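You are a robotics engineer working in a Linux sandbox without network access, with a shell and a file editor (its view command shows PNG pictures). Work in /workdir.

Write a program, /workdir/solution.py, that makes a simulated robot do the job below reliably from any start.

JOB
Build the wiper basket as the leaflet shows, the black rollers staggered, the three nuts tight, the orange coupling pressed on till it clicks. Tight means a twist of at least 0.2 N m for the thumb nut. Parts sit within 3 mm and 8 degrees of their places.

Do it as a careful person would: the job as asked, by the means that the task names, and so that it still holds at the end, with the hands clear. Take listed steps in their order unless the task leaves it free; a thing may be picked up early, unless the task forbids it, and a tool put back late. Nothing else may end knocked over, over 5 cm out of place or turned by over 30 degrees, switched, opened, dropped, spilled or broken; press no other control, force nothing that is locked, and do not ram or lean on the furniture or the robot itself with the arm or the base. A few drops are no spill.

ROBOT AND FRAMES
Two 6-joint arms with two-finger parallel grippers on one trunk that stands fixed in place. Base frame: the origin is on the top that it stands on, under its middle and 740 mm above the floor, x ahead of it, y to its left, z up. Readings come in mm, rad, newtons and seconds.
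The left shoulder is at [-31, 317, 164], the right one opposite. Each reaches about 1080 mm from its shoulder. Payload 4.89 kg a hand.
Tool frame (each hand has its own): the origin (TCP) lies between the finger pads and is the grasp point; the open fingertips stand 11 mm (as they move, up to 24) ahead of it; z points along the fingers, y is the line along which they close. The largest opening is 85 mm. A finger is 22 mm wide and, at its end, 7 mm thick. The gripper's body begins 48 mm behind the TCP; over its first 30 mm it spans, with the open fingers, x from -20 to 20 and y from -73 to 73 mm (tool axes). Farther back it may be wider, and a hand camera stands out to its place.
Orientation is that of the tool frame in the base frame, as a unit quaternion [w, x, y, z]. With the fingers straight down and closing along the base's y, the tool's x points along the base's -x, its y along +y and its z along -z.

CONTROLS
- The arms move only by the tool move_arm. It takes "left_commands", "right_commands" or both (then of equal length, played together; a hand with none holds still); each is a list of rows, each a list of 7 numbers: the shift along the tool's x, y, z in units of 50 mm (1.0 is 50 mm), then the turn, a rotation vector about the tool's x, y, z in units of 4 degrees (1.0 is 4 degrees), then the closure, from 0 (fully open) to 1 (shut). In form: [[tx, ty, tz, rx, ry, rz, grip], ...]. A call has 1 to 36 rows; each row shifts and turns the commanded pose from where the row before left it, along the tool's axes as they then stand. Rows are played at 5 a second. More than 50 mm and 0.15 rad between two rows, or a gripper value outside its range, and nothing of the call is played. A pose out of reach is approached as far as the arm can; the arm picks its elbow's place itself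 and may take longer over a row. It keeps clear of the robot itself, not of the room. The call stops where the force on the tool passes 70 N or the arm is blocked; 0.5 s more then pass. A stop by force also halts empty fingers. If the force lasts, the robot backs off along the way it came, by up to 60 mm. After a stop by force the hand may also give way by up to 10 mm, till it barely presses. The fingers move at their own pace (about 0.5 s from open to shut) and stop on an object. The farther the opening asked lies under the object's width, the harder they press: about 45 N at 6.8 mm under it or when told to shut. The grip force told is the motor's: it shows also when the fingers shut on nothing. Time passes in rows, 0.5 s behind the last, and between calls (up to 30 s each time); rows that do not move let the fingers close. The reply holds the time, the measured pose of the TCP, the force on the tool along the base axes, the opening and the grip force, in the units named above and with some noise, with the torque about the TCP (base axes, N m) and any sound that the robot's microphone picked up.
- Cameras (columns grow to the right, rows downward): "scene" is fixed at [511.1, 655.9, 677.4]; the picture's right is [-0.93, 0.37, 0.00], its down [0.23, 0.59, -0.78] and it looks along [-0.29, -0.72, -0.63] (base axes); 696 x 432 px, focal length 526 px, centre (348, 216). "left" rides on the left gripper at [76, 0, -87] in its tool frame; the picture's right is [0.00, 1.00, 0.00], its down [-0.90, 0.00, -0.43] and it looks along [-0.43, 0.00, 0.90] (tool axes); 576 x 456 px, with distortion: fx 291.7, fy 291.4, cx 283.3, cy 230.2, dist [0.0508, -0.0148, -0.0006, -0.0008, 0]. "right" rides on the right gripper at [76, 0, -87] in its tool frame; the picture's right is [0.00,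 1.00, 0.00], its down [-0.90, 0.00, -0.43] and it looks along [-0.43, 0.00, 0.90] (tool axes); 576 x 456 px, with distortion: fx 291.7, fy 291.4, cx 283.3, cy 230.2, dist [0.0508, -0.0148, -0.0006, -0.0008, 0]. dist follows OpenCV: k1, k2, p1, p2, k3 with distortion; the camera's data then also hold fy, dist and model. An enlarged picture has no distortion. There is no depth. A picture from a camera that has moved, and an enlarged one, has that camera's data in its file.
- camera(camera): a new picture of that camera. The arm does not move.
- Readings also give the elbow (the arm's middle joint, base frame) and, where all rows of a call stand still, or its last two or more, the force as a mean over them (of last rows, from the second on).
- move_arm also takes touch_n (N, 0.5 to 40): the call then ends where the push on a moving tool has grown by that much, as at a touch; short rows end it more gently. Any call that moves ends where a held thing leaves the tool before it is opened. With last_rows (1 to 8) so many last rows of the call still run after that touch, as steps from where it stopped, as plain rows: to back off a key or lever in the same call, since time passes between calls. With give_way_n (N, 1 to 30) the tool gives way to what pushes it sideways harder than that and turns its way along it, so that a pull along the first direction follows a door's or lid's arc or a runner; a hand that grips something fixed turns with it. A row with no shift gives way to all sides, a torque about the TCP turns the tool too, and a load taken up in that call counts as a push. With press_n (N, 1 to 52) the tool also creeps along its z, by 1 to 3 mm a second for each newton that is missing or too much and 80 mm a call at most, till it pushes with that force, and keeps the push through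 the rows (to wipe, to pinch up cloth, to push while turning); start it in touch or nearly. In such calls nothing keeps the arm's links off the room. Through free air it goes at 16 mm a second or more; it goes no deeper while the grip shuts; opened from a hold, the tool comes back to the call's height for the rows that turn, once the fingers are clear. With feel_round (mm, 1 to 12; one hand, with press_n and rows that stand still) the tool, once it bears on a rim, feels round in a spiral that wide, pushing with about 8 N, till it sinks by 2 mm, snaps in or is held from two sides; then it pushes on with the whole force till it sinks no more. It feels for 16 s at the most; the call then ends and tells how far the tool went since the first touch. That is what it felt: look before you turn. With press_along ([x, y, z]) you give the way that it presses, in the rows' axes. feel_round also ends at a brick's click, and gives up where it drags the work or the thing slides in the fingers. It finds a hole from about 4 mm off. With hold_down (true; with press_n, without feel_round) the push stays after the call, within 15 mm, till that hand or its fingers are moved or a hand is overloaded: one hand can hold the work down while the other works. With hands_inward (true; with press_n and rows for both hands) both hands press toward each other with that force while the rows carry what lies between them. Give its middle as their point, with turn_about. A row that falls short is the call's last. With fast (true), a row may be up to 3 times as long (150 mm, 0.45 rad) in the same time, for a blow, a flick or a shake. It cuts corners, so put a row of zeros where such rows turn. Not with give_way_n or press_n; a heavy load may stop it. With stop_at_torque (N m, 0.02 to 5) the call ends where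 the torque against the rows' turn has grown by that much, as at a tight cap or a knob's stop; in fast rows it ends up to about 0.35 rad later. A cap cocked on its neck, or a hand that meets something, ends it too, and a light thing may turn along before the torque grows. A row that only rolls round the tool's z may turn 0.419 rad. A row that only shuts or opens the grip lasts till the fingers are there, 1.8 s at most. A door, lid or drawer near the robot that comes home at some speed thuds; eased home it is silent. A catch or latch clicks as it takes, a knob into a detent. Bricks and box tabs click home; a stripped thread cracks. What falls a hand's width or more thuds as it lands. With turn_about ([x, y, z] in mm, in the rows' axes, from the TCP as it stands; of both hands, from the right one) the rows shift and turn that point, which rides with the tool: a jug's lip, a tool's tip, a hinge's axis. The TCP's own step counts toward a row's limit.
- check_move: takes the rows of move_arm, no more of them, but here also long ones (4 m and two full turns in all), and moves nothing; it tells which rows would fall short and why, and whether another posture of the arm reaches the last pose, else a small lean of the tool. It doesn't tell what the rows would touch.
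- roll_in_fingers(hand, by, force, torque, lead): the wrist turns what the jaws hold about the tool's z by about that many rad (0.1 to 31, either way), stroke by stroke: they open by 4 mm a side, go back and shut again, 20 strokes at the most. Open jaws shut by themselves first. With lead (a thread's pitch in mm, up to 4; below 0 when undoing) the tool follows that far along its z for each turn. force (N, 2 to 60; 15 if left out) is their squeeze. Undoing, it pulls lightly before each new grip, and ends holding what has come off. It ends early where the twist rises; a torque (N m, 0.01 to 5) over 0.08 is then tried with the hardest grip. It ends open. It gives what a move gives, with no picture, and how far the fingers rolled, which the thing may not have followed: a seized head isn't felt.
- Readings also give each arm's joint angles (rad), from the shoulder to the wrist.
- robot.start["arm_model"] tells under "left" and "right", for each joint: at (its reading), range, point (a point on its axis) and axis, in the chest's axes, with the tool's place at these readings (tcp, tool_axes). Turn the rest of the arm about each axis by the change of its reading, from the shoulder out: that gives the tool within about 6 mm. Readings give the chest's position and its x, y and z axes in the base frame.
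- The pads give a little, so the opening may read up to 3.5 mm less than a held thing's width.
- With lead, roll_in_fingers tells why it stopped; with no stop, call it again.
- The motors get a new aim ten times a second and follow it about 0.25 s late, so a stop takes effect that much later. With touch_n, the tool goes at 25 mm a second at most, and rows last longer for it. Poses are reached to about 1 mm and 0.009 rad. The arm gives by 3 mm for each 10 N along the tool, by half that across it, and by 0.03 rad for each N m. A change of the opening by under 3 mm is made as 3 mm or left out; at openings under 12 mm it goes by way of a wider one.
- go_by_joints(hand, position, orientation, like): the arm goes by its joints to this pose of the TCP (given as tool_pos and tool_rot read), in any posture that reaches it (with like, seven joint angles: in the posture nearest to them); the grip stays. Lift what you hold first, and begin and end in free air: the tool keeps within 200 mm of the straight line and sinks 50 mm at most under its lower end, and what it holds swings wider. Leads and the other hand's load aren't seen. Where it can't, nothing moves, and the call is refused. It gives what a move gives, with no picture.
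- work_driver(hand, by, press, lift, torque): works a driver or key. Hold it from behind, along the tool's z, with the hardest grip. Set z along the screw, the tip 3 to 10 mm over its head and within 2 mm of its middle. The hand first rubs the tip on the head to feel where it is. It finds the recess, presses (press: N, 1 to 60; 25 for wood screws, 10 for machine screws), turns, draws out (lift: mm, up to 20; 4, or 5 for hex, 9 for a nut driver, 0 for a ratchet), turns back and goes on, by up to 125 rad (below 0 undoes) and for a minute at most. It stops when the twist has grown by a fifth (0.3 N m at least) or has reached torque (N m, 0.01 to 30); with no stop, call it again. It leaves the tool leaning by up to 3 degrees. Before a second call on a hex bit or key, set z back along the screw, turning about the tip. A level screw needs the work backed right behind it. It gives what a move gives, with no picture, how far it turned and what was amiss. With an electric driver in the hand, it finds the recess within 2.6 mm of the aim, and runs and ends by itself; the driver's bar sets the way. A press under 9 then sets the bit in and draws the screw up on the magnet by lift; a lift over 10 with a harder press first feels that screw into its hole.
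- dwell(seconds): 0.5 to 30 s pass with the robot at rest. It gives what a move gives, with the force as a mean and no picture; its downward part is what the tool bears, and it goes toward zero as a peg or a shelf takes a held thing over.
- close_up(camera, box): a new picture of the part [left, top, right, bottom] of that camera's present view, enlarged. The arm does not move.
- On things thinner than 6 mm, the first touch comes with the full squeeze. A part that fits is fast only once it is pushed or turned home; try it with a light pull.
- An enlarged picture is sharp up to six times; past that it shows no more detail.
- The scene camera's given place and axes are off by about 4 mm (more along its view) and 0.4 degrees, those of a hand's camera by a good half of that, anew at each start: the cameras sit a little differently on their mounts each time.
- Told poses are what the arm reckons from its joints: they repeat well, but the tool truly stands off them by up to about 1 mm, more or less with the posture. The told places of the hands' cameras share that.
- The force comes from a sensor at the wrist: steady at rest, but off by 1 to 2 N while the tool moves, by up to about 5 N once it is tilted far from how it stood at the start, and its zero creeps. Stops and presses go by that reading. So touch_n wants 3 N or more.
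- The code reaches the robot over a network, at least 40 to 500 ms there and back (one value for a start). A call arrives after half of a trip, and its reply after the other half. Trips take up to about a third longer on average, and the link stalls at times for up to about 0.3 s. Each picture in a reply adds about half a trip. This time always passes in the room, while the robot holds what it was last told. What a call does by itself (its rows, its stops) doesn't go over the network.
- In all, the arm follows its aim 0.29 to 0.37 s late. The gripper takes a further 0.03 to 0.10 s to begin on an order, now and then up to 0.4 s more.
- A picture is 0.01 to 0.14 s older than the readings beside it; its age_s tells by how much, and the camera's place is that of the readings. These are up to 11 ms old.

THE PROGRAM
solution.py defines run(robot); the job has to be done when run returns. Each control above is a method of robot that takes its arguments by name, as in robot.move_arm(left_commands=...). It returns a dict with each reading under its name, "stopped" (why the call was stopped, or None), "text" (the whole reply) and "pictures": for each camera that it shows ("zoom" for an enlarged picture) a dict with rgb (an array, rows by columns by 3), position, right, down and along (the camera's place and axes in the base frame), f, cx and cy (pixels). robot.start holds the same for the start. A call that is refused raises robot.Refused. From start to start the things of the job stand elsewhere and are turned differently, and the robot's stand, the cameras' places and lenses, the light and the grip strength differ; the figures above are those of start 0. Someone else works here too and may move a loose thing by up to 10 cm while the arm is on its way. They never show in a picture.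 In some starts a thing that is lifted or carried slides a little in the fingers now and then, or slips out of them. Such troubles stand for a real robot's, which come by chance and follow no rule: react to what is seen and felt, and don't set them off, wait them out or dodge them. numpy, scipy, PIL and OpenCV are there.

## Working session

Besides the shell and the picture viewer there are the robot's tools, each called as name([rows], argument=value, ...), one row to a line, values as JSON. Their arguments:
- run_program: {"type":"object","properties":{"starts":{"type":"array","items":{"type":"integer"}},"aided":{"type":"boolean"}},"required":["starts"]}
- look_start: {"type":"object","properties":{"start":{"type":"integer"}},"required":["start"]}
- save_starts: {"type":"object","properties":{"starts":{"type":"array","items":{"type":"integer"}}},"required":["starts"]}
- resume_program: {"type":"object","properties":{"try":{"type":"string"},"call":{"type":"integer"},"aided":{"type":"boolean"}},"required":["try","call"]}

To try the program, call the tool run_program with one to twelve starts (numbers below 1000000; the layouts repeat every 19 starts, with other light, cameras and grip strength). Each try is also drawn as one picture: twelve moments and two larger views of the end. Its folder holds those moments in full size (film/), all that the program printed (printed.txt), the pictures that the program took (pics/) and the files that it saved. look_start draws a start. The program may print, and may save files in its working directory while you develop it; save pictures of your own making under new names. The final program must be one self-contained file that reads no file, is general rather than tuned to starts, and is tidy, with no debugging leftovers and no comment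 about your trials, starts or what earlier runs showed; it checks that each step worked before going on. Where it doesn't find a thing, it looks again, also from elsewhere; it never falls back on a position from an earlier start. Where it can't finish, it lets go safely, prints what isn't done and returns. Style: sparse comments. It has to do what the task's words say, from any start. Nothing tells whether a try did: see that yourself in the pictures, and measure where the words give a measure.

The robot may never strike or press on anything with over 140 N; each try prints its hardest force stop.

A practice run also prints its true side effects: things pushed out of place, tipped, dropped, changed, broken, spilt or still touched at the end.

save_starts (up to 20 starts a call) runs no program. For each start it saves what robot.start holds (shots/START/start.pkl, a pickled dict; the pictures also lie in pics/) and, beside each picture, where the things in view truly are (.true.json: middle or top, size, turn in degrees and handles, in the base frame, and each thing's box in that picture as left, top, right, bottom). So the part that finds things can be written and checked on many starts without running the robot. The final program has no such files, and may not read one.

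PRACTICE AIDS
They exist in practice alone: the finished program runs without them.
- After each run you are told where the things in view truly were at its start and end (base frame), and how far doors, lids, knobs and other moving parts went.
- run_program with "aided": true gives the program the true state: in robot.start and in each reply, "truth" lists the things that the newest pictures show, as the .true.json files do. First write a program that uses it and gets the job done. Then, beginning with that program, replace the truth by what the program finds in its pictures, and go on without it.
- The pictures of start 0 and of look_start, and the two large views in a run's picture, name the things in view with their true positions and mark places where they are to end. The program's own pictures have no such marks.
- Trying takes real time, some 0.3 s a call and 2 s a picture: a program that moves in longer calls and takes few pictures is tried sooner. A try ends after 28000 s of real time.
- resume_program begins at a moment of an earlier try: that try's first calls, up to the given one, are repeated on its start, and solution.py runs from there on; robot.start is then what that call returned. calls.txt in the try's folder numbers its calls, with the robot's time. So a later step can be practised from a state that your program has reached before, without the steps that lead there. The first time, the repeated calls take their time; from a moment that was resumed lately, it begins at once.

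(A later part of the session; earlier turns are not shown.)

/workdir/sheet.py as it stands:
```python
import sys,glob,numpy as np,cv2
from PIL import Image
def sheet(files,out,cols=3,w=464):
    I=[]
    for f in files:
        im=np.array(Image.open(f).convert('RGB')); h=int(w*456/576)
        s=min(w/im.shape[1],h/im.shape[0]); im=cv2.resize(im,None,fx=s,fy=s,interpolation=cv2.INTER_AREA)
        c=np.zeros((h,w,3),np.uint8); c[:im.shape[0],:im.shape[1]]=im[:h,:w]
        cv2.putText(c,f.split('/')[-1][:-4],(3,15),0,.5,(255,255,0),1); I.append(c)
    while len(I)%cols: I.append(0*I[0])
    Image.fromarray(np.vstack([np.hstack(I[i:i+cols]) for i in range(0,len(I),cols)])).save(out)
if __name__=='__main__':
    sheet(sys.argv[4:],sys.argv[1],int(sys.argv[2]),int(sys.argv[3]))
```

run_program(starts=[50,51,52,53,54,55,56,57,60,61,67,68], aided=true)

```text
start 50: the program ran to its end; ended at 1289 s after 514 calls; force stops 0; side effects: none; picture: runs/035_start50/film.png
truly, at the start (base frame, mm): wiper frame middle [194.0, 29.0, 73.0], turned -123.0 degrees; short roller middle [60.0, 289.0, 13.0], turned -109.0 degrees; long roller middle [297.0, 108.0, 23.0], turned -100.0 degrees; long roller middle [191.0, 149.0, 23.0], turned -61.0 degrees; short roller middle [8.0, 171.0, 13.0], turned -129.0 degrees; long roller middle [182.0, 243.0, 23.0], turned -109.0 degrees; long roller middle [234.0, 204.0, 23.0], turned -56.0 degrees; long roller middle [35.0, 85.0, 23.0], turned -125.0 degrees; short roller middle [129.0, 237.0, 13.0], turned -66.0 degrees; top plate middle [248.0, -165.0, 20.0], turned -94.0 degrees; thumb nut middle [89.0, -47.0, 8.0], turned -60.0 degrees; thumb nut middle [77.0, -148.0, 8.0], turned -66.0 degrees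; thumb nut middle [115.0, -299.0, 8.0], turned -123.0 degrees; drive coupling middle [271.0, -259.0, 16.0], turned -81.0 degrees; leaflet middle [454.0, 12.0, 133.0], turned -83.0 degrees
truly, at the end (base frame, mm): wiper frame middle [192.0, 28.0, 73.0], turned -127.0 degrees; short roller middle [225.0, 43.0, 117.0], turned -115.0 degrees; long roller middle [187.0, -8.0, 107.0], turned -91.0 degrees; long roller middle [225.0, 42.0, 37.0], turned -120.0 degrees; long roller middle [187.0, -7.0, 37.0], turned -63.0 degrees; short roller middle [187.0, -8.0, 72.0], turned -132.0 degrees; long roller middle [163.0, 50.0, 107.0], turned -112.0 degrees; long roller middle [225.0, 42.0, 82.0], turned -49.0 degrees; long roller middle [163.0, 50.0, 62.0], turned -120.0 degrees; short roller middle [163.0, 50.0, 27.0], turned -123.0 degrees; top plate middle [192.0, 29.0, 151.0], turned -127.0 degrees; thumb nut middle [187.0, -8.0, 144.0], turned -56.0 degrees; thumb nut middle [163.0, 50.0, 144.0], turned -55.0 degrees; thumb nut middle [225.0, 42.0, 144.0], turned 150.0 degrees; drive coupling middle [192.0, 29.0, 174.0], turned -84.0 degrees
Trouble with "coupling on the hub": it does not sink onto the stub.
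The wiper basket is built.

start 51: the program ran to its end; ended at 1631 s after 673 calls; force stops 0; side effects: none; picture: runs/035_start51/film.png
truly, at the start (base frame, mm): wiper frame middle [127.0, -25.0, 73.0], turned 77.0 degrees; short roller middle [292.0, -314.0, 13.0], turned 94.0 degrees; long roller middle [-17.0, -236.0, 23.0], turned 99.0 degrees; long roller middle [94.0, -221.0, 23.0], turned 58.0 degrees; long roller middle [-12.0, -85.0, 23.0], turned 116.0 degrees; short roller middle [294.0, -254.0, 13.0], turned 86.0 degrees; long roller middle [70.0, -126.0, 23.0], turned 90.0 degrees; long roller middle [160.0, -188.0, 23.0], turned 111.0 degrees; short roller middle [283.0, -115.0, 13.0], turned 83.0 degrees; top plate middle [63.0, 163.0, 20.0], turned 72.0 degrees; thumb nut middle [230.0, 87.0, 8.0], turned 57.0 degrees; thumb nut middle [163.0, 201.0, 8.0], turned 83.0 degrees; thumb nut middle [262.0, 229.0, 8.0], turned 70.0 degrees; drive coupling middle [190.0, 297.0, 16.0], turned 64.0 degrees
truly, at the end (base frame, mm): wiper frame middle [126.0, -24.0, 73.0], turned 75.0 degrees; long roller middle [160.0, -34.0, 107.0], turned 98.0 degrees; short roller middle [116.0, 10.0, 72.0], turned 28.0 degrees; long roller middle [116.0, 10.0, 107.0], turned 52.0 degrees; long roller middle [117.0, 10.0, 37.0], turned 105.0 degrees; long roller middle [160.0, -34.0, 62.0], turned 115.0 degrees; short roller middle [160.0, -34.0, 27.0], turned 91.0 degrees; top plate middle [126.0, -24.0, 151.0], turned 75.0 degrees; thumb nut middle [161.0, -34.0, 144.0], turned 4.0 degrees; thumb nut middle [101.0, -50.0, 144.0], turned -53.0 degrees; thumb nut middle [117.0, 10.0, 144.0], turned 4.0 degrees; drive coupling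 middle [127.0, -24.0, 174.0], turned 64.0 degrees
Trouble with "nut on rod 1": it does not sink onto the stud.
Trouble with "nut on rod 1": it does not sink onto the stud.
Trouble with "nut on rod 1": it does not sink onto the stud.
Trouble with "nut on rod 2": the right hand was stopped: it fell short.
Trouble with "nut on rod 3": the left hand did not find its grip.
Trouble with "nut on rod 3 tight": the right hand was stopped: it fell short.
Trouble with "nut on rod 3 tight": the left hand was stopped: it fell short.
Trouble with "nut on rod 3 tight": the left hand was stopped: it fell short.
The wiper basket is built.

start 52: the program ran to its end; ended at 1228 s after 492 calls; force stops 0; side effects: none; picture: runs/035_start52/film.png
truly, at the start (base frame, mm): wiper frame middle [222.0, 41.0, 73.0], turned -116.0 degrees; short roller middle [-25.0, 206.0, 13.0], turned -75.0 degrees; long roller middle [273.0, 297.0, 23.0], turned -58.0 degrees; long roller middle [192.0, 262.0, 23.0], turned -61.0 degrees; long roller middle [86.0, 49.0, 23.0], turned -119.0 degrees; short roller middle [109.0, 197.0, 13.0], turned -63.0 degrees; long roller middle [116.0, 248.0, 23.0], turned -110.0 degrees; long roller middle [186.0, 140.0, 23.0], turned -77.0 degrees; short roller middle [22.0, 107.0, 13.0], turned -113.0 degrees; top plate middle [260.0, -105.0, 20.0], turned -99.0 degrees; thumb nut middle [134.0, -61.0, 8.0], turned -99.0 degrees; thumb nut middle [80.0, -118.0, 8.0], turned -113.0 degrees; thumb nut middle [54.0, -168.0, 8.0], turned -98.0 degrees; drive coupling middle [297.0, -210.0, 16.0], turned -100.0 degrees; leaflet middle [476.0, 96.0, 133.0], turned -94.0 degrees
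truly, at the end (base frame, mm): wiper frame middle [221.0, 41.0, 73.0], turned -120.0 degrees; short roller middle [253.0, 59.0, 117.0], turned -76.0 degrees; long roller middle [190.0, 60.0, 107.0], turned -63.0 degrees; long roller middle [190.0, 59.0, 62.0], turned -83.0 degrees; long roller middle [252.0, 59.0, 37.0], turned -123.0 degrees; short roller middle [190.0, 59.0, 27.0], turned -66.0 degrees; long roller middle [221.0, 6.0, 107.0], turned -105.0 degrees; long roller middle [252.0, 58.0, 82.0], turned -123.0 degrees; long roller middle [221.0, 5.0, 37.0], turned -90.0 degrees; short roller middle [221.0, 5.0, 72.0], turned -117.0 degrees; top plate middle [221.0, 42.0, 151.0], turned -121.0 degrees; thumb nut middle [190.0, 59.0, 144.0], turned -129.0 degrees; thumb nut middle [221.0, 5.0, 144.0], turned -40.0 degrees; thumb nut middle [252.0, 59.0, 144.0], turned -141.0 degrees; drive coupling middle [221.0, 42.0, 174.0], turned -100.0 degrees
The wiper basket is built.

start 53: the program ran to its end; ended at 1281 s after 465 calls; force stops 0; side effects: none; picture: runs/035_start53/film.png
truly, at the start (base frame, mm): wiper frame middle [206.0, -10.0, 73.0], turned -81.0 degrees; long roller middle [301.0, 271.0, 23.0], turned -79.0 degrees; long roller middle [224.0, 282.0, 23.0], turned -58.0 degrees; long roller middle [310.0, 82.0, 23.0], turned -89.0 degrees; short roller middle [59.0, 284.0, 13.0], turned -88.0 degrees; long roller middle [165.0, 308.0, 23.0], turned -120.0 degrees; long roller middle [141.0, 255.0, 23.0], turned -110.0 degrees; long roller middle [17.0, 129.0, 23.0], turned -109.0 degrees; short roller middle [79.0, 224.0, 13.0], turned -64.0 degrees; top plate middle [248.0, -157.0, 20.0], turned -62.0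 degrees; thumb nut middle [98.0, -123.0, 8.0], turned -83.0 degrees; thumb nut middle [38.0, -91.0, 8.0], turned -96.0 degrees; thumb nut middle [43.0, -157.0, 8.0], turned -64.0 degrees; drive coupling middle [148.0, -276.0, 16.0], turned -52.0 degrees; leaflet middle [457.0, 124.0, 133.0], turned -85.0 degrees
truly, at the end (base frame, mm): wiper frame middle [205.0, -10.0, 73.0], turned -88.0 degrees; short roller middle [221.0, 22.0, 117.0], turned -118.0 degrees; long roller middle [169.0, -11.0, 107.0], turned -85.0 degrees; long roller middle [221.0, 22.0, 82.0], turned -76.0 degrees; long roller middle [224.0, -41.0, 37.0], turned -108.0 degrees; short roller middle [224.0, -41.0, 72.0], turned -92.0 degrees; long roller middle [224.0, -41.0, 107.0], turned -154.0 degrees; long roller middle [169.0, -11.0, 62.0], turned -117.0 degrees; long roller middle [221.0, 22.0, 37.0], turned -108.0 degrees; short roller middle [168.0, -11.0, 27.0], turned -77.0 degrees; top plate middle [205.0, -10.0, 151.0], turned -89.0 degrees; thumb nut middle [169.0, -11.0, 144.0], turned -52.0 degrees; thumb nut middle [224.0, -41.0, 144.0], turned -90.0 degrees; thumb nut middle [222.0, 22.0, 144.0], turned -159.0 degrees; drive coupling middle [205.0, -10.0, 174.0], turned -52.0 degrees; leaflet middle [457.0, 124.0, 133.0], turned -85.0 degrees
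The wiper basket is built.

start 54: the program ran to its end; ended at 1234 s after 526 calls; force stops 0; side effects: none; picture: runs/035_start54/film.png
truly, at the start (base frame, mm): wiper frame middle [142.0, -9.0, 73.0], turned -126.0 degrees; short roller middle [57.0, 242.0, 13.0], turned -125.0 degrees; long roller middle [344.0, 171.0, 23.0], turned -71.0 degrees; long roller middle [292.0, 177.0, 23.0], turned -92.0 degrees; long roller middle [306.0, 107.0, 23.0], turned -97.0 degrees; short roller middle [110.0, 150.0, 13.0], turned -115.0 degrees; long roller middle [123.0, 234.0, 23.0], turned -60.0 degrees; long roller middle [9.0, 96.0, 23.0], turned -115.0 degrees; long roller middle [207.0, 107.0, 23.0], turned -91.0 degrees; short roller middle [162.0, 148.0, 13.0], turned -79.0 degrees; top plate middle [311.0, -166.0, 20.0], turned -86.0 degrees; thumb nut middle [79.0, -124.0, 8.0], turned -57.0 degrees; thumb nut middle [131.0, -189.0, 8.0], turned -127.0 degrees; thumb nut middle [191.0, -195.0, 8.0], turned -79.0 degrees; drive coupling middle [245.0, -341.0, 16.0], turned -120.0 degrees; leaflet middle [506.0, 36.0, 133.0], turned -87.0 degrees
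truly, at the end (base frame, mm): wiper frame middle [140.0, -12.0, 73.0], turned -129.0 degrees; short roller middle [173.0, 1.0, 117.0], turned -128.0 degrees; long roller middle [135.0, -48.0, 107.0], turned -73.0 degrees; long roller middle [174.0, 0.0, 82.0], turned -94.0 degrees; long roller middle [112.0, 10.0, 62.0], turned -69.0 degrees; short roller middle [135.0, -47.0, 72.0], turned -95.0 degrees; long roller middle [113.0, 10.0, 107.0], turned -64.0 degrees; long roller middle [174.0, 1.0, 37.0], turned -119.0 degrees; long roller middle [135.0, -48.0, 37.0], turned -84.0 degrees; short roller middle [112.0, 10.0, 27.0], turned -86.0 degrees; top plate middle [140.0, -13.0, 151.0], turned -129.0 degrees; thumb nut middle [112.0, 10.0, 144.0], turned 146.0 degrees; thumb nut middle [135.0, -48.0, 144.0], turned -72.0 degrees; thumb nut middle [174.0, 1.0, 144.0], turned -175.0 degrees; drive coupling middle [140.0, -13.0, 174.0], turned -119.0 degrees
The wiper basket is built.

start 55: the program ran to its end; ended at 1205 s after 462 calls; force stops 0; side effects: none; picture: runs/035_start55/film.png
truly, at the start (base frame, mm): wiper frame middle [143.0, 37.0, 73.0], turned -65.0 degrees; long roller middle [265.0, 229.0, 23.0], turned -102.0 degrees; long roller middle [204.0, 235.0, 23.0], turned -96.0 degrees; long roller middle [182.0, 180.0, 23.0], turned -88.0 degrees; short roller middle [-12.0, 180.0, 13.0], turned -94.0 degrees; long roller middle [249.0, 312.0, 23.0], turned -53.0 degrees; long roller middle [251.0, 111.0, 23.0], turned -75.0 degrees; long roller middle [9.0, 127.0, 23.0], turned -90.0 degrees; short roller middle [67.0, 185.0, 13.0], turned -72.0 degrees; top plate middle [210.0, -131.0, 20.0], turned -111.0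 degrees; thumb nut middle [100.0, -136.0, 8.0], turned -103.0 degrees; thumb nut middle [5.0, -194.0, 8.0], turned -67.0 degrees; thumb nut middle [125.0, -260.0, 8.0], turned -54.0 degrees; drive coupling middle [244.0, -241.0, 16.0], turned -62.0 degrees; leaflet middle [436.0, 71.0, 133.0], turned -91.0 degrees
truly, at the end (base frame, mm): wiper frame middle [142.0, 36.0, 73.0], turned -65.0 degrees; short roller middle [145.0, 71.0, 117.0], turned -65.0 degrees; long roller middle [109.0, 20.0, 107.0], turned -103.0 degrees; long roller middle [145.0, 71.0, 82.0], turned -95.0 degrees; long roller middle [145.0, 72.0, 37.0], turned -60.0 degrees; short roller middle [172.0, 15.0, 72.0], turned -94.0 degrees; long roller middle [172.0, 15.0, 107.0], turned -22.0 degrees; long roller middle [172.0, 15.0, 37.0], turned -65.0 degrees; long roller middle [110.0, 20.0, 62.0], turned -109.0 degrees; short roller middle [110.0, 20.0, 27.0], turned 35.0 degrees; top plate middle [142.0, 36.0, 151.0], turned -65.0 degrees; thumb nut middle [110.0, 20.0, 144.0], turned -124.0 degrees; thumb nut middle [172.0, 15.0, 144.0], turned -135.0 degrees; thumb nut middle [145.0, 72.0, 144.0], turned 138.0 degrees; drive coupling middle [142.0, 36.0, 174.0], turned -62.0 degrees
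The wiper basket is built.

start 56: the program ran to its end; ended at 1342 s after 542 calls; force stops 0; side effects: none; picture: runs/035_start56/film.png
truly, at the start (base frame, mm): wiper frame middle [144.0, -2.0, 73.0], turned -82.0 degrees; short roller middle [3.0, 240.0, 13.0], turned -57.0 degrees; long roller middle [280.0, 274.0, 23.0], turned -97.0 degrees; long roller middle [190.0, 217.0, 23.0], turned -111.0 degrees; long roller middle [332.0, 41.0, 23.0], turned -91.0 degrees; short roller middle [-20.0, 171.0, 13.0], turned -104.0 degrees; long roller middle [251.0, 185.0, 23.0], turned -76.0 degrees; long roller middle [133.0, 228.0, 23.0], turned -88.0 degrees; long roller middle [240.0, 106.0, 23.0], turned -87.0 degrees; short roller middle [38.0, 90.0, 13.0], turned -67.0 degrees; top plate middle [300.0, -188.0, 20.0], turned -94.0 degrees; thumb nut middle [5.0, -129.0, 8.0], turned -105.0 degrees; thumb nut middle [136.0, -210.0, 8.0], turned -56.0 degrees; thumb nut middle [129.0, -282.0, 8.0], turned -70.0 degrees; drive coupling middle [236.0, -317.0, 16.0], turned -62.0 degrees; leaflet middle [489.0, -95.0, 133.0], turned -90.0 degrees
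truly, at the end (base frame, mm): wiper frame middle [142.0, -3.0, 73.0], turned -84.0 degrees; short roller middle [157.0, 30.0, 117.0], turned -58.0 degrees; long roller middle [163.0, -32.0, 107.0], turned -101.0 degrees; long roller middle [157.0, 30.0, 82.0], turned -114.0 degrees; long roller middle [157.0, 30.0, 37.0], turned -89.0 degrees; short roller middle [163.0, -32.0, 72.0], turned -89.0 degrees; long roller middle [107.0, -7.0, 62.0], turned -100.0 degrees; long roller middle [106.0, -7.0, 107.0], turned -62.0 degrees; long roller middle [163.0, -32.0, 37.0], turned -81.0 degrees; short roller middle [106.0, -6.0, 27.0], turned -92.0 degrees; top plate middle [142.0, -3.0, 151.0], turned -84.0 degrees; thumb nut middle [107.0, -6.0, 144.0], turned -119.0 degrees; thumb nut middle [163.0, -32.0, 144.0], turned -155.0 degrees; thumb nut middle [157.0, 30.0, 144.0], turned -80.0 degrees; drive coupling middle [142.0, -3.0, 174.0], turned -63.0 degrees
Trouble with "coupling pressed home": it does not click home.
The wiper basket is built.

start 57: the program ran to its end; ended at 1292 s after 538 calls; force stops 0; side effects: none; picture: runs/035_start57/film.png
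truly, at the start (base frame, mm): wiper frame middle [124.0, -42.0, 73.0], turned 66.0 degrees; short roller middle [247.0, -352.0, 13.0], turned 102.0 degrees; long roller middle [66.0, -291.0, 23.0], turned 90.0 degrees; long roller middle [0.0, -158.0, 23.0], turned 65.0 degrees; long roller middle [78.0, -181.0, 23.0], turned 58.0 degrees; short roller middle [146.0, -293.0, 13.0], turned 119.0 degrees; long roller middle [289.0, -188.0, 23.0], turned 75.0 degrees; long roller middle [192.0, -273.0, 23.0], turned 101.0 degrees; long roller middle [278.0, -56.0, 23.0], turned 101.0 degrees; short roller middle [149.0, -161.0, 13.0], turned 125.0 degrees; top plate middle [5.0, 124.0, 20.0], turned 102.0 degrees; thumb nut middle [243.0, 123.0, 8.0], turned 105.0 degrees; thumb nut middle [297.0, 81.0, 8.0], turned 75.0 degrees; thumb nut middle [283.0, 272.0, 8.0], turned 92.0 degrees; drive coupling middle [177.0, 255.0, 16.0], turned 76.0 degrees
truly, at the end (base frame, mm): wiper frame middle [124.0, -42.0, 73.0], turned 63.0 degrees; long roller middle [123.0, -6.0, 107.0], turned -173.0 degrees; long roller middle [156.0, -58.0, 62.0], turned 67.0 degrees; long roller middle [122.0, -6.0, 37.0], turned 59.0 degrees; short roller middle [123.0, -6.0, 72.0], turned 115.0 degrees; long roller middle [94.0, -61.0, 82.0], turned 32.0 degrees; long roller middle [156.0, -58.0, 107.0], turned 138.0 degrees; long roller middle [94.0, -61.0, 37.0], turned 108.0 degrees; short roller middle [156.0, -58.0, 27.0], turned 8.0 degrees; top plate middle [124.0, -42.0, 151.0], turned 63.0 degrees; thumb nut middle [157.0, -58.0, 144.0], turned 113.0 degrees; thumb nut middle [122.0, -6.0, 144.0], turned -5.0 degrees; thumb nut middle [94.0, -61.0, 144.0], turned -1.0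 degrees; drive coupling middle [124.0, -42.0, 174.0], turned 95.0 degrees
Trouble with "short roller on rod 1 in layer 1": the short roller is not where it was.
Trouble with "nut on rod 1": it does not sink onto the stud.
Trouble with "nut on rod 1": it does not sink onto the stud.
Trouble with "nut on rod 1": it does not sink onto the stud.
The wiper basket is built.

start 60: the program ran to its end; ended at 1403 s after 519 calls; force stops 0; side effects: none; picture: runs/035_start60/film.png
truly, at the start (base frame, mm): wiper frame middle [132.0, 94.0, 73.0], turned 119.0 degrees; short roller middle [155.0, -198.0, 13.0], turned 113.0 degrees; long roller middle [-19.0, -221.0, 23.0], turned 77.0 degrees; long roller middle [60.0, -159.0, 23.0], turned 119.0 degrees; long roller middle [106.0, -54.0, 23.0], turned 109.0 degrees; short roller middle [221.0, -167.0, 13.0], turned 73.0 degrees; long roller middle [106.0, -234.0, 23.0], turned 100.0 degrees; long roller middle [132.0, -114.0, 23.0], turned 87.0 degrees; long roller middle [273.0, 59.0, 23.0], turned 61.0 degrees; short roller middle [263.0, -56.0, 13.0], turned 100.0 degrees; top plate middle [82.0, 257.0, 20.0], turned 76.0 degrees; thumb nut middle [274.0, 150.0, 8.0], turned 99.0 degrees; thumb nut middle [249.0, 240.0, 8.0], turned 59.0 degrees; thumb nut middle [303.0, 286.0, 8.0], turned 124.0 degrees
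truly, at the end (base frame, mm): wiper frame middle [132.0, 97.0, 73.0], turned 118.0 degrees; short roller middle [101.0, 116.0, 72.0], turned -15.0 degrees; long roller middle [164.0, 114.0, 107.0], turned 79.0 degrees; long roller middle [102.0, 117.0, 107.0], turned -84.0 degrees; long roller middle [131.0, 62.0, 37.0], turned 101.0 degrees; short roller middle [131.0, 61.0, 117.0], turned 21.0 degrees; long roller middle [131.0, 62.0, 82.0], turned 100.0 degrees; long roller middle [164.0, 114.0, 62.0], turned 169.0 degrees; long roller middle [101.0, 116.0, 37.0], turned -73.0 degrees; short roller middle [164.0, 115.0, 27.0], turned 99.0 degrees; top plate middle [132.0, 97.0, 151.0], turned 119.0 degrees; thumb nut middle [164.0, 115.0, 144.0], turned 1.0 degrees; thumb nut middle [131.0, 61.0, 144.0], turned -12.0 degrees; thumb nut middle [101.0, 116.0, 144.0], turned -146.0 degrees; drive coupling middle [132.0, 97.0, 174.0], turned 101.0 degrees
Trouble with "short roller on rod 2 in layer 2": the right hand did not find its grip.
Trouble with "short roller on rod 2 in layer 2": the right hand was stopped: it fell short.
Trouble with "long roller on rod 3 in layer 2": the right hand was stopped: it fell short.
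Trouble with "long roller on rod 3 in layer 2": the right hand was stopped: it fell short.
Trouble with "long roller on rod 3 in layer 2": the right hand was stopped: it fell short.
Trouble with "long roller on rod 3 in layer 2": the right hand was stopped: it fell short.
The wiper basket is built.

start 61: the program ran to its end; ended at 1109 s after 460 calls; force stops 0; side effects: none; picture: runs/035_start61/film.png
truly, at the start (base frame, mm): wiper frame middle [139.0, 19.0, 73.0], turned 69.0 degrees; short roller middle [272.0, -251.0, 13.0], turned 56.0 degrees; long roller middle [54.0, -194.0, 23.0], turned 84.0 degrees; long roller middle [131.0, -234.0, 23.0], turned 82.0 degrees; long roller middle [106.0, -161.0, 23.0], turned 63.0 degrees; short roller middle [301.0, -170.0, 13.0], turned 79.0 degrees; long roller middle [175.0, -299.0, 23.0], turned 103.0 degrees; long roller middle [97.0, -86.0, 23.0], turned 122.0 degrees; long roller middle [169.0, -153.0, 23.0], turned 125.0 degrees; short roller middle [327.0, -89.0, 13.0], turned 76.0 degrees; top plate middle [80.0, 205.0, 20.0], turned 62.0 degrees; thumb nut middle [304.0, 117.0, 8.0], turned 83.0 degrees; thumb nut middle [325.0, 220.0, 8.0], turned 53.0 degrees; thumb nut middle [220.0, 245.0, 8.0], turned 83.0 degrees; drive coupling middle [160.0, 338.0, 16.0], turned 121.0 degrees
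truly, at the end (base frame, mm): wiper frame middle [140.0, 21.0, 73.0], turned 69.0 degrees; short roller middle [112.0, -3.0, 117.0], turned 53.0 degrees; long roller middle [111.0, -3.0, 82.0], turned 72.0 degrees; long roller middle [173.0, 8.0, 107.0], turned 82.0 degrees; long roller middle [174.0, 8.0, 62.0], turned 50.0 degrees; short roller middle [133.0, 56.0, 72.0], turned 81.0 degrees; long roller middle [134.0, 56.0, 107.0], turned 102.0 degrees; long roller middle [134.0, 56.0, 37.0], turned 107.0 degrees; long roller middle [111.0, -3.0, 37.0], turned -165.0 degrees; short roller middle [173.0, 8.0, 27.0], turned 93.0 degrees; top plate middle [140.0, 21.0, 151.0], turned 69.0 degrees; thumb nut middle [173.0, 8.0, 144.0], turned 104.0 degrees; thumb nut middle [134.0, 56.0, 144.0], turned -41.0 degrees; thumb nut middle [112.0, -2.0, 144.0], turned -8.0 degrees; drive coupling middle [140.0, 21.0, 174.0], turned 117.0 degrees
Trouble with "coupling on the hub": it does not sink onto the stub.
The wiper basket is built.

start 67: the program ran to its end; ended at 1172 s after 471 calls; force stops 0; side effects: none; picture: runs/035_start67/film.png
truly, at the start (base frame, mm): wiper frame middle [164.0, -7.0, 73.0], turned 70.0 degrees; short roller middle [209.0, -293.0, 13.0], turned 79.0 degrees; long roller middle [64.0, -158.0, 23.0], turned 68.0 degrees; long roller middle [113.0, -181.0, 23.0], turned 75.0 degrees; long roller middle [124.0, -125.0, 23.0], turned 108.0 degrees; short roller middle [219.0, -211.0, 13.0], turned 98.0 degrees; long roller middle [340.0, -152.0, 23.0], turned 112.0 degrees; long roller middle [336.0, -88.0, 23.0], turned 79.0 degrees; long roller middle [287.0, 16.0, 23.0], turned 66.0 degrees; short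 roller middle [289.0, -162.0, 13.0], turned 74.0 degrees; top plate middle [83.0, 182.0, 20.0], turned 57.0 degrees; thumb nut middle [262.0, 103.0, 8.0], turned 93.0 degrees; thumb nut middle [342.0, 206.0, 8.0], turned 104.0 degrees; thumb nut middle [230.0, 225.0, 8.0], turned 54.0 degrees; drive coupling middle [218.0, 361.0, 16.0], turned 81.0 degrees
truly, at the end (base frame, mm): wiper frame middle [164.0, -4.0, 73.0], turned 71.0 degrees; long roller middle [198.0, -16.0, 62.0], turned 69.0 degrees; long roller middle [137.0, -27.0, 82.0], turned 76.0 degrees; long roller middle [157.0, 31.0, 37.0], turned 98.0 degrees; short roller middle [157.0, 32.0, 72.0], turned 97.0 degrees; long roller middle [136.0, -27.0, 37.0], turned 84.0 degrees; short roller middle [198.0, -16.0, 27.0], turned 70.0 degrees; top plate middle [164.0, -3.0, 151.0], turned 71.0 degrees; thumb nut middle [198.0, -16.0, 144.0], turned 87.0 degrees; thumb nut middle [157.0, 32.0, 144.0], turned 13.0 degrees; thumb nut middle [137.0, -27.0, 144.0], turned -30.0 degrees; drive coupling middle [164.0, -3.0, 174.0], turned 81.0 degrees
Trouble with "long roller on rod 3 in layer 1": the long roller is not where it was.
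The wiper basket is built.

start 68: the program ran to its end; ended at 1335 s after 504 calls; force stops 0; side effects: none; picture: runs/035_start68/film.png
truly, at the start (base frame, mm): wiper frame middle [112.0, 10.0, 73.0], turned 91.0 degrees; short roller middle [163.0, -340.0, 13.0], turned 58.0 degrees; long roller middle [86.0, -113.0, 23.0], turned 114.0 degrees; long roller middle [1.0, -171.0, 23.0], turned 109.0 degrees; short roller middle [256.0, -214.0, 13.0], turned 88.0 degrees; long roller middle [94.0, -228.0, 23.0], turned 87.0 degrees; long roller middle [292.0, -128.0, 23.0], turned 78.0 degrees; long roller middle [91.0, -166.0, 23.0], turned 54.0 degrees; short roller middle [207.0, -41.0, 13.0], turned 118.0 degrees; top plate middle [59.0, 141.0, 20.0], turned 75.0 degrees; thumb nut middle [155.0, 124.0, 8.0], turned 72.0 degrees; thumb nut middle [248.0, 190.0, 8.0], turned 94.0 degrees; thumb nut middle [203.0, 303.0, 8.0], turned 106.0 degrees; drive coupling middle [50.0, 288.0, 16.0], turned 100.0 degrees
truly, at the end (base frame, mm): wiper frame middle [111.0, 11.0, 73.0], turned 89.0 degrees; long roller middle [94.0, 42.0, 107.0], turned 22.0 degrees; long roller middle [94.0, 42.0, 37.0], turned 33.0 degrees; long roller middle [147.0, 10.0, 62.0], turned 110.0 degrees; short roller middle [93.0, 42.0, 72.0], turned -60.0 degrees; long roller middle [147.0, 10.0, 107.0], turned 88.0 degrees; long roller middle [92.0, -20.0, 82.0], turned 67.0 degrees; long roller middle [93.0, -20.0, 37.0], turned -58.0 degrees; short roller middle [147.0, 11.0, 27.0], turned 97.0 degrees; top plate middle [111.0, 11.0, 151.0], turned 89.0 degrees; thumb nut middle [147.0, 10.0, 144.0], turned 67.0 degrees; thumb nut middle [93.0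, 42.0, 144.0], turned -180.0 degrees; thumb nut middle [93.0, -20.0, 144.0], turned 19.0 degrees; drive coupling middle [111.0, 11.0, 174.0], turned 119.0 degrees
Trouble with "short roller on rod 2 in layer 2": the right hand did not find its grip.
The wiper basket is built.
```

```bash
cd /workdir; cp -r src src_035; for s in 50 52 54 56; do echo == $s; grep -E "verify|  v " runs/035_start$s/log.txt | cut -c1-90 | tr -d "'" ; done | head -90
```

```text
== 50
1094 === ck 17 call 428/427 verify 0
1126  verify 0 [wiper -125.0, thumb -50.0]
1129   v -2.00 21.00 26.30 [wiper -126.0, thumb -52.0]
1131   v -4.00 40.00 26.30 [wiper -126.0, thumb -54.0]
1142 === ck 18 call 446/446 verify 1
1173  verify 1 [wiper -126.0, thumb -53.0]
1176   v -2.00 19.00 26.60 [wiper -127.0, thumb -54.0]
1178   v -4.00 21.00 26.60 [wiper -127.0, thumb -55.0]
1179   v -6.00 22.00 26.60 [wiper -127.0, thumb -55.0]
1180   v -8.00 16.00 26.60 [wiper -127.0, thumb -55.0]
1182   v -10.00 15.00 26.30 [wiper -127.0, thumb -55.0]
1184   v -12.00 9.00 26.30 [wiper -127.0, thumb -55.0]
1185   v -14.00 8.00 26.30 [wiper -127.0, thumb -55.0]
1187   v -16.00 -1.00 25.90 [wiper -127.0, thumb -55.0]
1188   v -18.00 -3.00 25.60 [wiper -127.0, thumb -55.0]
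1190   v -20.00 -10.00 25.20 [wiper -127.0, thumb -55.0]
1191   v -22.00 6.00 25.20 [wiper -127.0, thumb -55.0]
1193   v -24.00 29.00 24.80 [wiper -127.0, thumb -55.0]
1194   v -26.00 42.00 25.20 [wiper -127.0, thumb -56.0]
== 52
1023 === ck 17 call 399/398 verify 0
1057  verify 0 [wiper -120.0, thumb -127.0]
1060   v -2.00 18.00 26.80 [wiper -120.0, thumb -127.0]
1062   v -4.00 26.00 26.80 [wiper -120.0, thumb -127.0]
1063   v -6.00 23.00 26.80 [wiper -120.0, thumb -128.0]
1065   v -8.00 18.00 26.80 [wiper -120.0, thumb -128.0]
1066   v -10.00 12.00 26.80 [wiper -120.0, thumb -128.0]
1068   v -12.00 8.00 26.80 [wiper -120.0, thumb -128.0]
1069   v -14.00 3.00 26.40 [wiper -120.0, thumb -128.0]
1071   v -16.00 2.00 26.40 [wiper -120.0, thumb -128.0]
1072   v -18.00 -10.00 26.00 [wiper -120.0, thumb -128.0]
1074   v -20.00 -7.00 26.00 [wiper -120.0, thumb -128.0]
1075   v -22.00 -14.00 25.60 [wiper -120.0, thumb -128.0]
1077   v -24.00 -18.00 25.20 [wiper -120.0, thumb -127.0]
1078   v -26.00 4.00 25.20 [wiper -120.0, thumb -127.0]
1080   v -28.00 29.00 25.20 [wiper -120.0, thumb -128.0]
1081   v -30.00 38.00 25.20 [wiper -120.0, thumb -129.0]
1094 === ck 18 call 431/431 verify 1
1129  verify 1 [wiper -120.0, thumb -39.0]
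1132   v -2.00 7.00 26.40 [wiper -120.0, thumb -39.0]
1134   v -4.00 0.00 26.00 [wiper -120.0, thumb -39.0]
1135   v -6.00 -4.00 26.00 [wiper -120.0, thumb -39.0]
1137   v -8.00 -14.00 25.60 [wiper -120.0, thumb -39.0]
1138   v -10.00 -13.00 25.20 [wiper -120.0, thumb -39.0]
1140   v -12.00 12.00 25.20 [wiper -120.0, thumb -39.0]
1142   v -14.00 19.00 25.20 [wiper -120.0, thumb -39.0]
1143   v -16.00 39.00 25.20 [wiper -120.0, thumb -40.0]
== 54
1043 === ck 17 call 434/433 verify 0
1075  verify 0 [wiper -128.0, thumb 148.0]
1078   v -2.00 6.00 26.40 [wiper -128.0, thumb 148.0]
1079   v -4.00 1.00 26.40 [wiper -128.0, thumb 148.0]
1081   v -6.00 -6.00 25.90 [wiper -128.0, thumb 148.0]
1082   v -8.00 -8.00 25.90 [wiper -128.0, thumb 148.0]
1083   v -10.00 -14.00 25.70 [wiper -128.0, thumb 148.0]
1085   v -12.00 -2.00 25.20 [wiper -128.0, thumb 148.0]
1086   v -14.00 16.00 24.70 [wiper -128.0, thumb 148.0]
1088   v -16.00 35.00 25.20 [wiper -128.0, thumb 147.0]
1100 === ck 18 call 458/458 verify 1
1129  verify 1 [wiper -128.0, thumb -67.0]
1132   v -2.00 31.00 26.40 [wiper -128.0, thumb -68.0]
1133   v -4.00 32.00 26.40 [wiper -128.0, thumb -68.0]
1135   v -6.00 27.00 26.90 [wiper -128.0, thumb -69.0]
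1136   v -8.00 21.00 26.90 [wiper -128.0, thumb -69.0]
1138   v -10.00 31.00 26.90 [wiper -128.0, thumb -70.0]
1139   v -12.00 20.00 26.90 [wiper -128.0, thumb -70.0]
1140   v -14.00 20.00 26.90 [wiper -128.0, thumb -70.0]
1142   v -16.00 16.00 26.90 [wiper -128.0, thumb -70.0]
1143   v -18.00 12.00 26.90 [wiper -128.0, thumb -70.0]
1144   v -20.00 17.00 26.90 [wiper -128.0, thumb -70.0]
1146   v -22.00 8.00 26.90 [wiper -128.0, thumb -70.0]
1147   v -24.00 9.00 26.40 [wiper -128.0, thumb -70.0]
1148   v -26.00 -2.00 26.40 [wiper -128.0, thumb -70.0]
1150   v -28.00 -2.00 25.90 [wiper -128.0, thumb -70.0]
1151   v -30.00 -2.00 25.90 [wiper -128.0, thumb -70.0]
1152   v -32.00 -15.00 25.70 [wiper -128.0, thumb -70.0]
1154   v -34.00 -17.00 25.70 [wiper -128.0, thumb -70.0]
1155   v -36.00 10.00 25.20 [wiper -128.0, thumb -70.0]
1157   v -38.00 23.00 24.70 [wiper -128.0, thumb -70.0]
1158   v -40.00 30.00 25.20 [wiper -128.0, thumb -71.0]
1160   v -42.00 39.00 25.20 [wiper -129.0, thumb -72.0]
== 56
1110 === ck 17 call 438/437 verify 0
1143  verify 0 [wiper -84.0, thumb -117.0]
1146   v -2.00 -4.00 26.00 [wiper -84.0, thumb -117.0]
1148   v -4.00 -14.00 25.60 [wiper -84.0, thumb -117.0]
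1149   v -6.00 -3.00 25.20 [wiper -84.0, thumb -117.0]
1150   v -8.00 15.00 24.80 [wiper -84.0, thumb -117.0]
1152   v -10.00 22.00 25.20 [wiper -84.0, thumb -117.0]
```

```bash
cd /workdir; for s in 50 51 52 53 54 55 56 57 60 61 67 68; do echo == $s; sed -n '/coupling on the hub/,$p' runs/035_start$s/log.txt | grep -E "ready|entry|down|touch \[|heard|TROUBLE|seated|shown" | cut -c1-80 | tr '\n' ';'; echo; done
```

```text
== 50
1225 ready [-50.0 11.9];1231  entry [0.6 0.4 -0.2] [1.3 -0.5 0.9];1236  down [-0.3 0.3 10.8] [-2.2 -0.7 2.0];1238 TROUBLE coupling on the hub it does not sink onto the stub;1239 ready [-50.5 11.6];1245  entry [0.1 -0.2 0.0] [1.4 0.1 0.5];1252  down [-0.4 0.6 7.3] [1.8 -0.1 0.2];1255  shown 0.76;1268  touch [-0.1 0.1 3.3] [0.5 -0.1 1.0];1276    ! ['heard: snap'];1276    heard snap;1280  seated 0.94;
== 51
1581 ready [149.8 -22.1];1585  entry [-0.1 -0.2 -0.0] [1.8 1.3 1.1];1591  down [0.3 0.4 6.8] [0.7 4.0 2.2];1594  shown 0.92;1611  touch [0.2 0.5 4.0] [0.4 0.6 1.1];1618    ! ['heard: snap'];1618    heard snap;1622  seated 0.91;
== 52
1174 ready [-50.4 0.1];1179  entry [0.6 0.4 0.4] [-1.0 -0.9 -0.4];1185  down [0.3 0.3 8.0] [-1.8 -0.8 -0.7];1188  shown 0.77;1204  touch [-0.1 0.4 3.3] [-1.2 -0.9 -0.6];1214    ! ['heard: snap'];1214    heard snap;1219  seated 0.92;
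== 53
1223 ready [-120.0 -21.9];1228  entry [-0.2 0.4 0.9] [0.0 2.3 0.2];1236  down [0.5 0.6 7.2] [0.2 1.8 0.8];1239  shown 0.76;1255  touch [0.0 0.4 4.2] [0.2 1.3 1.0];1266    ! ['heard: snap'];1266    heard snap;1271  seated 0.87;
== 54
1188 ready [-110.2 -22.7];1192  entry [0.3 -0.3 -0.3] [1.1 0.2 -1.4];1199  down [0.2 -0.2 6.3] [1.3 0.5 -2.0];1202  shown 0.81;1216  touch [-0.5 0.2 3.6] [-0.2 0.4 0.1];1223    ! ['heard: snap'];1223    heard snap;1226  seated 0.94;
== 55
1146 ready [-40.0 12.0];1152  entry [-0.1 0.3 0.4] [-1.3 2.8 0.3];1158  down [-0.4 0.2 8.8] [-0.5 -0.7 -3.0];1162  shown 0.52;1162  shown 0.41;1162  shown 0.88;1183  touch [-0.3 0.4 4.6] [-1.0 2.1 0.5];1192    ! ['heard: snap'];1192    heard snap;1196  seated 0.83;
== 56
1257 ready [-99.9 -22.7];1261  entry [-0.3 0.5 -0.4] [-0.8 -0.5 0.0];1267  down [-0.1 1.0 7.6] [-3.2 -0.7 -3.1];1270  shown 0.45;1270  shown 0.45;1270  shown 0.63;1291  touch [-0.3 -0.1 5.3] [0.1 -0.5 0.2];1311 TROUBLE coupling pressed home it does not click home;1321  touch [0.4 0.5 4.6] [-0.1 -0.7 0.5];1329    ! ['heard: snap'];1329    heard snap;1332  seated 0.92;
== 57
1246 ready [100.0 -22.5];1250  entry [-0.3 0.4 -0.7] [0.2 0.3 0.8];1256  down [0.1 -0.3 7.1] [0.7 0.2 0.5];1259  shown 0.79;1273  touch [-0.6 -0.8 3.6] [0.2 0.1 1.0];1280    ! ['heard: snap'];1280    heard snap;1283  seated 0.94;
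== 60
1351 ready [39.8 -30.6];1355  entry [-0.4 -0.2 0.4] [0.1 0.1 1.5];1361  down [-0.1 0.4 7.1] [-1.0 -0.9 1.6];1364  shown 0.83;1380  touch [1.0 -0.3 3.4] [-0.1 -0.3 2.1];1388    ! ['heard: snap'];1388    heard snap;1392  seated 0.91;
== 61
1048 ready [150.0 -38.1];1052  entry [0.4 -0.1 0.7] [0.8 0.0 0.2];1057  down [1.7 -0.5 10.4] [3.1 2.4 2.5];1059 TROUBLE coupling on the hub it does not sink onto the stub;1060 ready [150.0 -41.6];1065  entry [-0.2 0.1 0.0] [0.6 -0.3 0.2];1071  down [0.5 0.4 8.5] [2.2 2.1 -2.8];1074  shown 0.98;1088  touch [0.3 -1.1 4.6] [-0.8 0.0 -0.2];1096    ! ['heard: snap'];1096    heard snap;1100  seated 0.93;
== 67
1117 ready [159.8 -21.9];1122  entry [-0.5 0.1 -0.0] [0.7 1.6 0.9];1128  down [0.2 0.2 7.9] [0.9 2.0 -2.9];1131  shown 0.90;1149  touch [-0.3 0.7 4.9] [0.8 1.0 0.5];1158    ! ['heard: snap'];1158    heard snap;1162  seated 0.93;
== 68
1278 ready [110.2 -37.8];1286  entry [0.0 0.1 -0.5] [1.0 -0.2 -0.2];1293  down [0.3 -1.1 7.3] [0.8 0.2 0.1];1296  shown 0.99;1313  touch [0.3 0.1 3.9] [-0.2 0.0 0.6];1321    ! ['heard: snap'];1321    heard snap;1325  seated 0.96;
```

```bash
cd /workdir; sed -n '/coupling pressed home/,$p' runs/035_start56/log.txt | cut -c1-110 | head -40; echo; for s in 51 57; do echo == $s; sed -n '/=== ck .* nut on rod 1$/,/nut on rod 1 tight/p' runs/035_start$s/log.txt | cut -c1-130; done
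```

```text
1270 === ck 20 call 508/507 coupling pressed home
1280  basket 0.76 [-0.1 0.1 -0.4] 0.01 [0.0 0.2] #84
1291    ! touch
1291  touch [-0.3 -0.1 5.3] [0.1 -0.5 0.2]
1293  push [-0.3 0.0 5.2] [-0.4 -1.4 4.6]
1294  push [-0.3 0.3 5.0] [-0.8 -1.3 9.0]
1296  push [-0.1 0.8 4.8] [-1.0 -2.1 11.7]
1298  push [0.3 0.6 4.8] [-1.7 -1.6 16.6]
1299  push [0.3 0.6 4.3] [-1.9 -2.3 21.5]
1301  push [0.1 0.9 4.1] [-1.5 -2.5 26.4]
1303  push [0.5 1.1 3.8] [-2.5 -3.4 29.1]
1304  push [0.2 1.3 3.7] [-1.8 -3.8 34.0]
1306  push [0.7 1.4 3.5] [-3.8 -5.8 39.3]
1307  push [0.5 1.5 3.4] [-2.9 -6.4 44.3]
1311 TROUBLE coupling pressed home it does not click home
1311 === ck 21 call 527/527 coupling pressed home
1312  basket 0.79 [-0.2 -0.0 -0.6] 0.07 [-0.0 0.0] #85
1321    ! touch
1321  touch [0.4 0.5 4.6] [-0.1 -0.7 0.5]
1323  push [0.4 0.5 4.6] [-0.8 -1.5 5.0]
1324  push [0.5 0.8 4.4] [-0.9 -1.7 9.6]
1326  push [0.2 0.3 3.9] [-0.9 -2.3 12.0]
1328  push [-0.2 0.7 3.5] [-0.2 -2.9 16.0]
1329    ! ['heard: snap']
1329    heard snap
1329  push [0.2 0.4 -0.7] [-1.5 -2.9 13.8]
1332  basket 0.84 [0.3 0.1 0.3] -0.11 [-0.0 0.2] #86
1332  seated 0.92
1342 END

== 51
422 === ck 11 call 202/201 nut on rod 1
429 hover left nut [231.0 88.0] [-170.0 0.0] 17.24
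429  seen 0.88 [-1.2 -1.2 0.0] [0.0 0.0 1.0] #49
436  gap 26.70 [0.4 -0.8 0.7]
442 ready [-150.6 -0.3]
442  held 0.76 1 [-0.0 -0.0 -0.6] [0.0 0.0 0.0] #50
442  basket 0.83 [-0.3 -0.0 0.1] -0.35 [0.0 -0.3] #51
448  entry [-0.4 -0.3 -0.4] [0.6 0.5 0.2] [-0.2 -0.0 27.5]
450    ! touch
452  touch [0.2 -0.2 6.6] [1.3 0.8 0.8] [0.0 0.1 0.0]
453 TROUBLE nut on rod 1 it does not sink onto the stud
453 === ck 12 call 219/219 nut on rod 1
454 ready [-150.6 -0.3]
454  held 0.81 1 [0.1 -0.3 0.1] [0.0 0.0 0.0] #52
454  basket 0.82 [-0.1 0.0 0.0] 0.03 [-0.2 -0.3] #53
460  entry [-0.3 0.1 0.1] [0.5 -0.6 -0.2] [-0.1 -0.3 27.6]
462    ! touch
463  touch [0.7 -0.5 6.0] [2.1 1.3 0.0] [-0.1 0.2 0.0]
465 TROUBLE nut on rod 1 it does not sink onto the stud
465 === ck 13 call 227/227 nut on rod 1
466 ready [-151.0 -0.2]
466  held 0.81 1 [-0.3 0.1 0.0] [0.1 0.0 0.0] #54
466  basket 0.81 [0.3 -0.3 -0.0] -0.39 [-0.2 -0.3] #55
471  entry [0.1 -0.0 0.4] [0.8 -0.2 -0.2] [-0.4 -0.3 27.6]
473    ! touch
474  touch [-0.7 -0.8 7.3] [1.1 -0.1 0.6] [0.0 0.2 0.0]
476 TROUBLE nut on rod 1 it does not sink onto the stud
476 === ck 14 call 235/235 nut on rod 1
480 aside [260.0 -20.0 0.0] -140.00 0.00 -0.55
480  held 0.81 1 [0.1 -0.1 0.4] [-0.1 0.0 -0.0] #56
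486    ! touch
488  down [0.1 -0.5 0.3] [0.8 -0.5 1.2]
501 hover right nut [260.2 -20.5] [-100.0 0.0] 13.96
501  seen 0.86 [-0.2 1.5 0.0] [0.0 0.0 1.0] #57
509  gap 26.70 [0.1 0.3 0.4]
516 ready [-151.4 -0.3]
516  held 0.81 1 [0.2 0.8 -0.3] [-0.1 -0.0 -0.0] #58
516  basket 0.85 [0.3 1.5 -0.2] -0.33 [-0.1 -0.3] #59
519  entry [-0.0 0.3 0.5] [0.3 -0.1 -0.3] [0.1 0.8 28.8]
522    ! touch
523  touch [0.5 0.0 4.3] [0.3 0.4 -2.9] [-0.0 -0.0 -0.0]
528  turned [0.6 -0.4 4.0] [1.1 -4.9 3.5]
533  basket 0.85 [0.5 0.5 0.6] 1.14 [-0.1 -0.1] #60
533  shown 0.96
533 === ck 15 call 262/261 nut on rod 1 tight
== 57
520 === ck 13 call 232/231 nut on rod 1
528 hover left nut [243.0 124.0] [110.0 0.0] 17.24
528  seen 0.84 [-0.1 -0.3 0.0] [0.0 0.0 1.0] #51
535  gap 26.60 [-0.9 0.1 1.4]
542 ready [-162.3 -0.1]
542  held 0.80 1 [-0.6 0.7 -0.3] [-0.3 0.0 0.0] #52
542  basket 0.87 [-0.1 -0.2 0.0] -0.02 [0.0 -0.3] #53
548  entry [-0.6 -0.5 -0.0] [0.0 0.6 0.2] [0.1 0.7 28.7]
550    ! touch
551  touch [-0.3 -0.5 6.2] [0.6 0.7 0.0] [-0.1 -0.0 0.0]
553 TROUBLE nut on rod 1 it does not sink onto the stud
553 === ck 14 call 249/249 nut on rod 1
554 ready [-162.4 0.2]
554  held 0.79 1 [-0.1 -0.0 -0.4] [-0.1 0.0 0.0] #54
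554  basket 0.84 [-0.1 -0.6 0.3] -0.72 [-0.2 -0.3] #55
558  entry [-0.3 -0.3 0.2] [-0.1 0.0 0.0] [-0.0 0.7 28.3]
560    ! touch
561  touch [-0.1 -0.4 6.1] [0.5 0.3 -0.4] [-0.1 0.0 0.0]
563 TROUBLE nut on rod 1 it does not sink onto the stud
563 === ck 15 call 256/256 nut on rod 1
564 ready [-162.9 0.6]
564  held 0.80 1 [-0.5 0.4 -0.0] [0.0 0.0 -0.0] #56
564  basket 0.83 [0.2 -0.0 0.0] -0.32 [-0.2 -0.3] #57
569  entry [-0.2 -0.4 -0.1] [0.2 0.7 -0.2] [-0.5 1.0 28.2]
571    ! touch
572  touch [0.2 -0.7 7.5] [0.1 0.1 0.9] [0.0 -0.0 0.0]
574 TROUBLE nut on rod 1 it does not sink onto the stud
574 === ck 16 call 264/264 nut on rod 1
578 aside [260.0 -40.0 0.0] -140.00 0.00 0.62
578  held 0.80 1 [-0.1 -0.1 -0.0] [-0.1 0.0 0.0] #58
584    ! touch
585  down [-0.7 -0.6 0.8] [-0.5 0.5 1.1]
598 hover right nut [259.3 -40.6] [-100.0 0.0] 15.31
598  seen 0.86 [0.7 -0.6 0.0] [0.0 0.0 1.0] #59
604  gap 26.60 [0.3 0.3 0.8]
610 ready [-163.2 -0.7]
610  held 0.80 1 [-0.5 -0.7 -0.5] [-0.4 -0.0 -0.0] #60
610  basket 0.84 [-0.1 -1.0 -0.1] 0.17 [-0.0 -0.3] #61
615  entry [-0.0 -0.1 0.0] [0.4 0.3 -0.8] [-0.8 -0.7 28.6]
618    ! touch
619  touch [0.3 -0.3 4.6] [0.3 -0.3 0.1] [0.1 0.0 0.0]
623  turned [0.5 0.3 4.2] [1.3 2.3 3.5]
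628  basket 0.86 [0.4 -0.2 0.1] 0.48 [-0.0 -0.2] #62
628  shown 0.96
628 === ck 17 call 290/289 nut on rod 1 tight
```

```bash
cd /workdir; for s in 50 51 52 53 54 55 56 57 60 61 67 68; do echo -n "$s: "; sed -n '/=== ck .* nut on rod 1$/,/coupling on the hub/p' runs/035_start$s/log.txt | awk '/hover/{h=$3} /ready/{y=$3} / touch \[/ && !/pin/{printf "%s %s] %s %s %s | ", substr(h,1,1), y, $3,$4,$5}' ; echo; done; python3 sheet.py tmp.png 2 600 runs/035_start51/ov_050.jpg runs/035_start51/ov_051.jpg runs/035_start57/ov_052.jpg runs/035_start57/ov_053.jpg
```

```text
50: r [-171.1] [-0.2 0.3 4.5] | r [-49.9] [-0.6 -0.0 3.9] | r [-112.4] [-0.0 0.5 4.3] | 
51: l [-150.6] [0.2 -0.2 6.6] | l [-150.6] [0.7 -0.5 6.0] | l [-151.0] [-0.7 -0.8 7.3] | r [-151.4] [0.5 0.0 4.3] | l [148.2] [-0.1 0.2 4.0] | l [90.4] [0.2 -1.4 3.9] | 
52: r [-164.5] [-0.1 -0.2 3.9] | r [-46.2] [-0.3 -0.1 4.1] | r [-108.0] [0.2 0.2 3.9] | 
53: r [-129.2] [-0.3 0.1 3.5] | r [-9.9] [-0.4 0.2 3.7] | r [-70.6] [-0.1 0.3 4.2] | 
54: r [6.3] [-0.1 0.5 5.1] | r [-54.3] [1.0 -0.2 4.1] | r [-113.8] [0.8 0.4 3.9] | 
55: r [-113.0] [0.0 0.1 4.1] | r [-172.4] [0.7 0.2 4.3] | r [-52.5] [0.2 0.3 4.7] | 
56: r [-129.7] [-0.2 -0.0 4.1] | r [170.1] [0.4 -0.5 3.5] | r [-71.4] [0.2 0.5 4.3] | 
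57: l [-162.3] [-0.3 -0.5 6.2] | l [-162.4] [-0.1 -0.4 6.1] | l [-162.9] [0.2 -0.7 7.5] | r [-163.2] [0.3 -0.3 4.6] | l [137.0] [-0.2 0.2 3.8] | l [76.0] [-0.4 0.6 5.5] | 
60: l [71.4] [-0.1 -0.3 5.1] | l [-169.0] [-0.4 -0.1 4.3] | l [132.1] [0.1 -0.7 3.4] | 
61: l [-158.7] [1.0 -0.1 4.7] | l [141.0] [-0.2 0.0 4.7] | l [81.7] [-0.6 -0.2 4.2] | 
67: l [-158.2] [0.3 0.3 4.7] | l [141.9] [-0.1 -0.1 3.7] | l [82.9] [0.1 -0.4 4.5] | 
68: l [-137.2] [0.4 0.1 4.6] | l [162.6] [-0.2 0.3 4.1] | l [102.8] [-0.4 -0.2 3.9] | 
```

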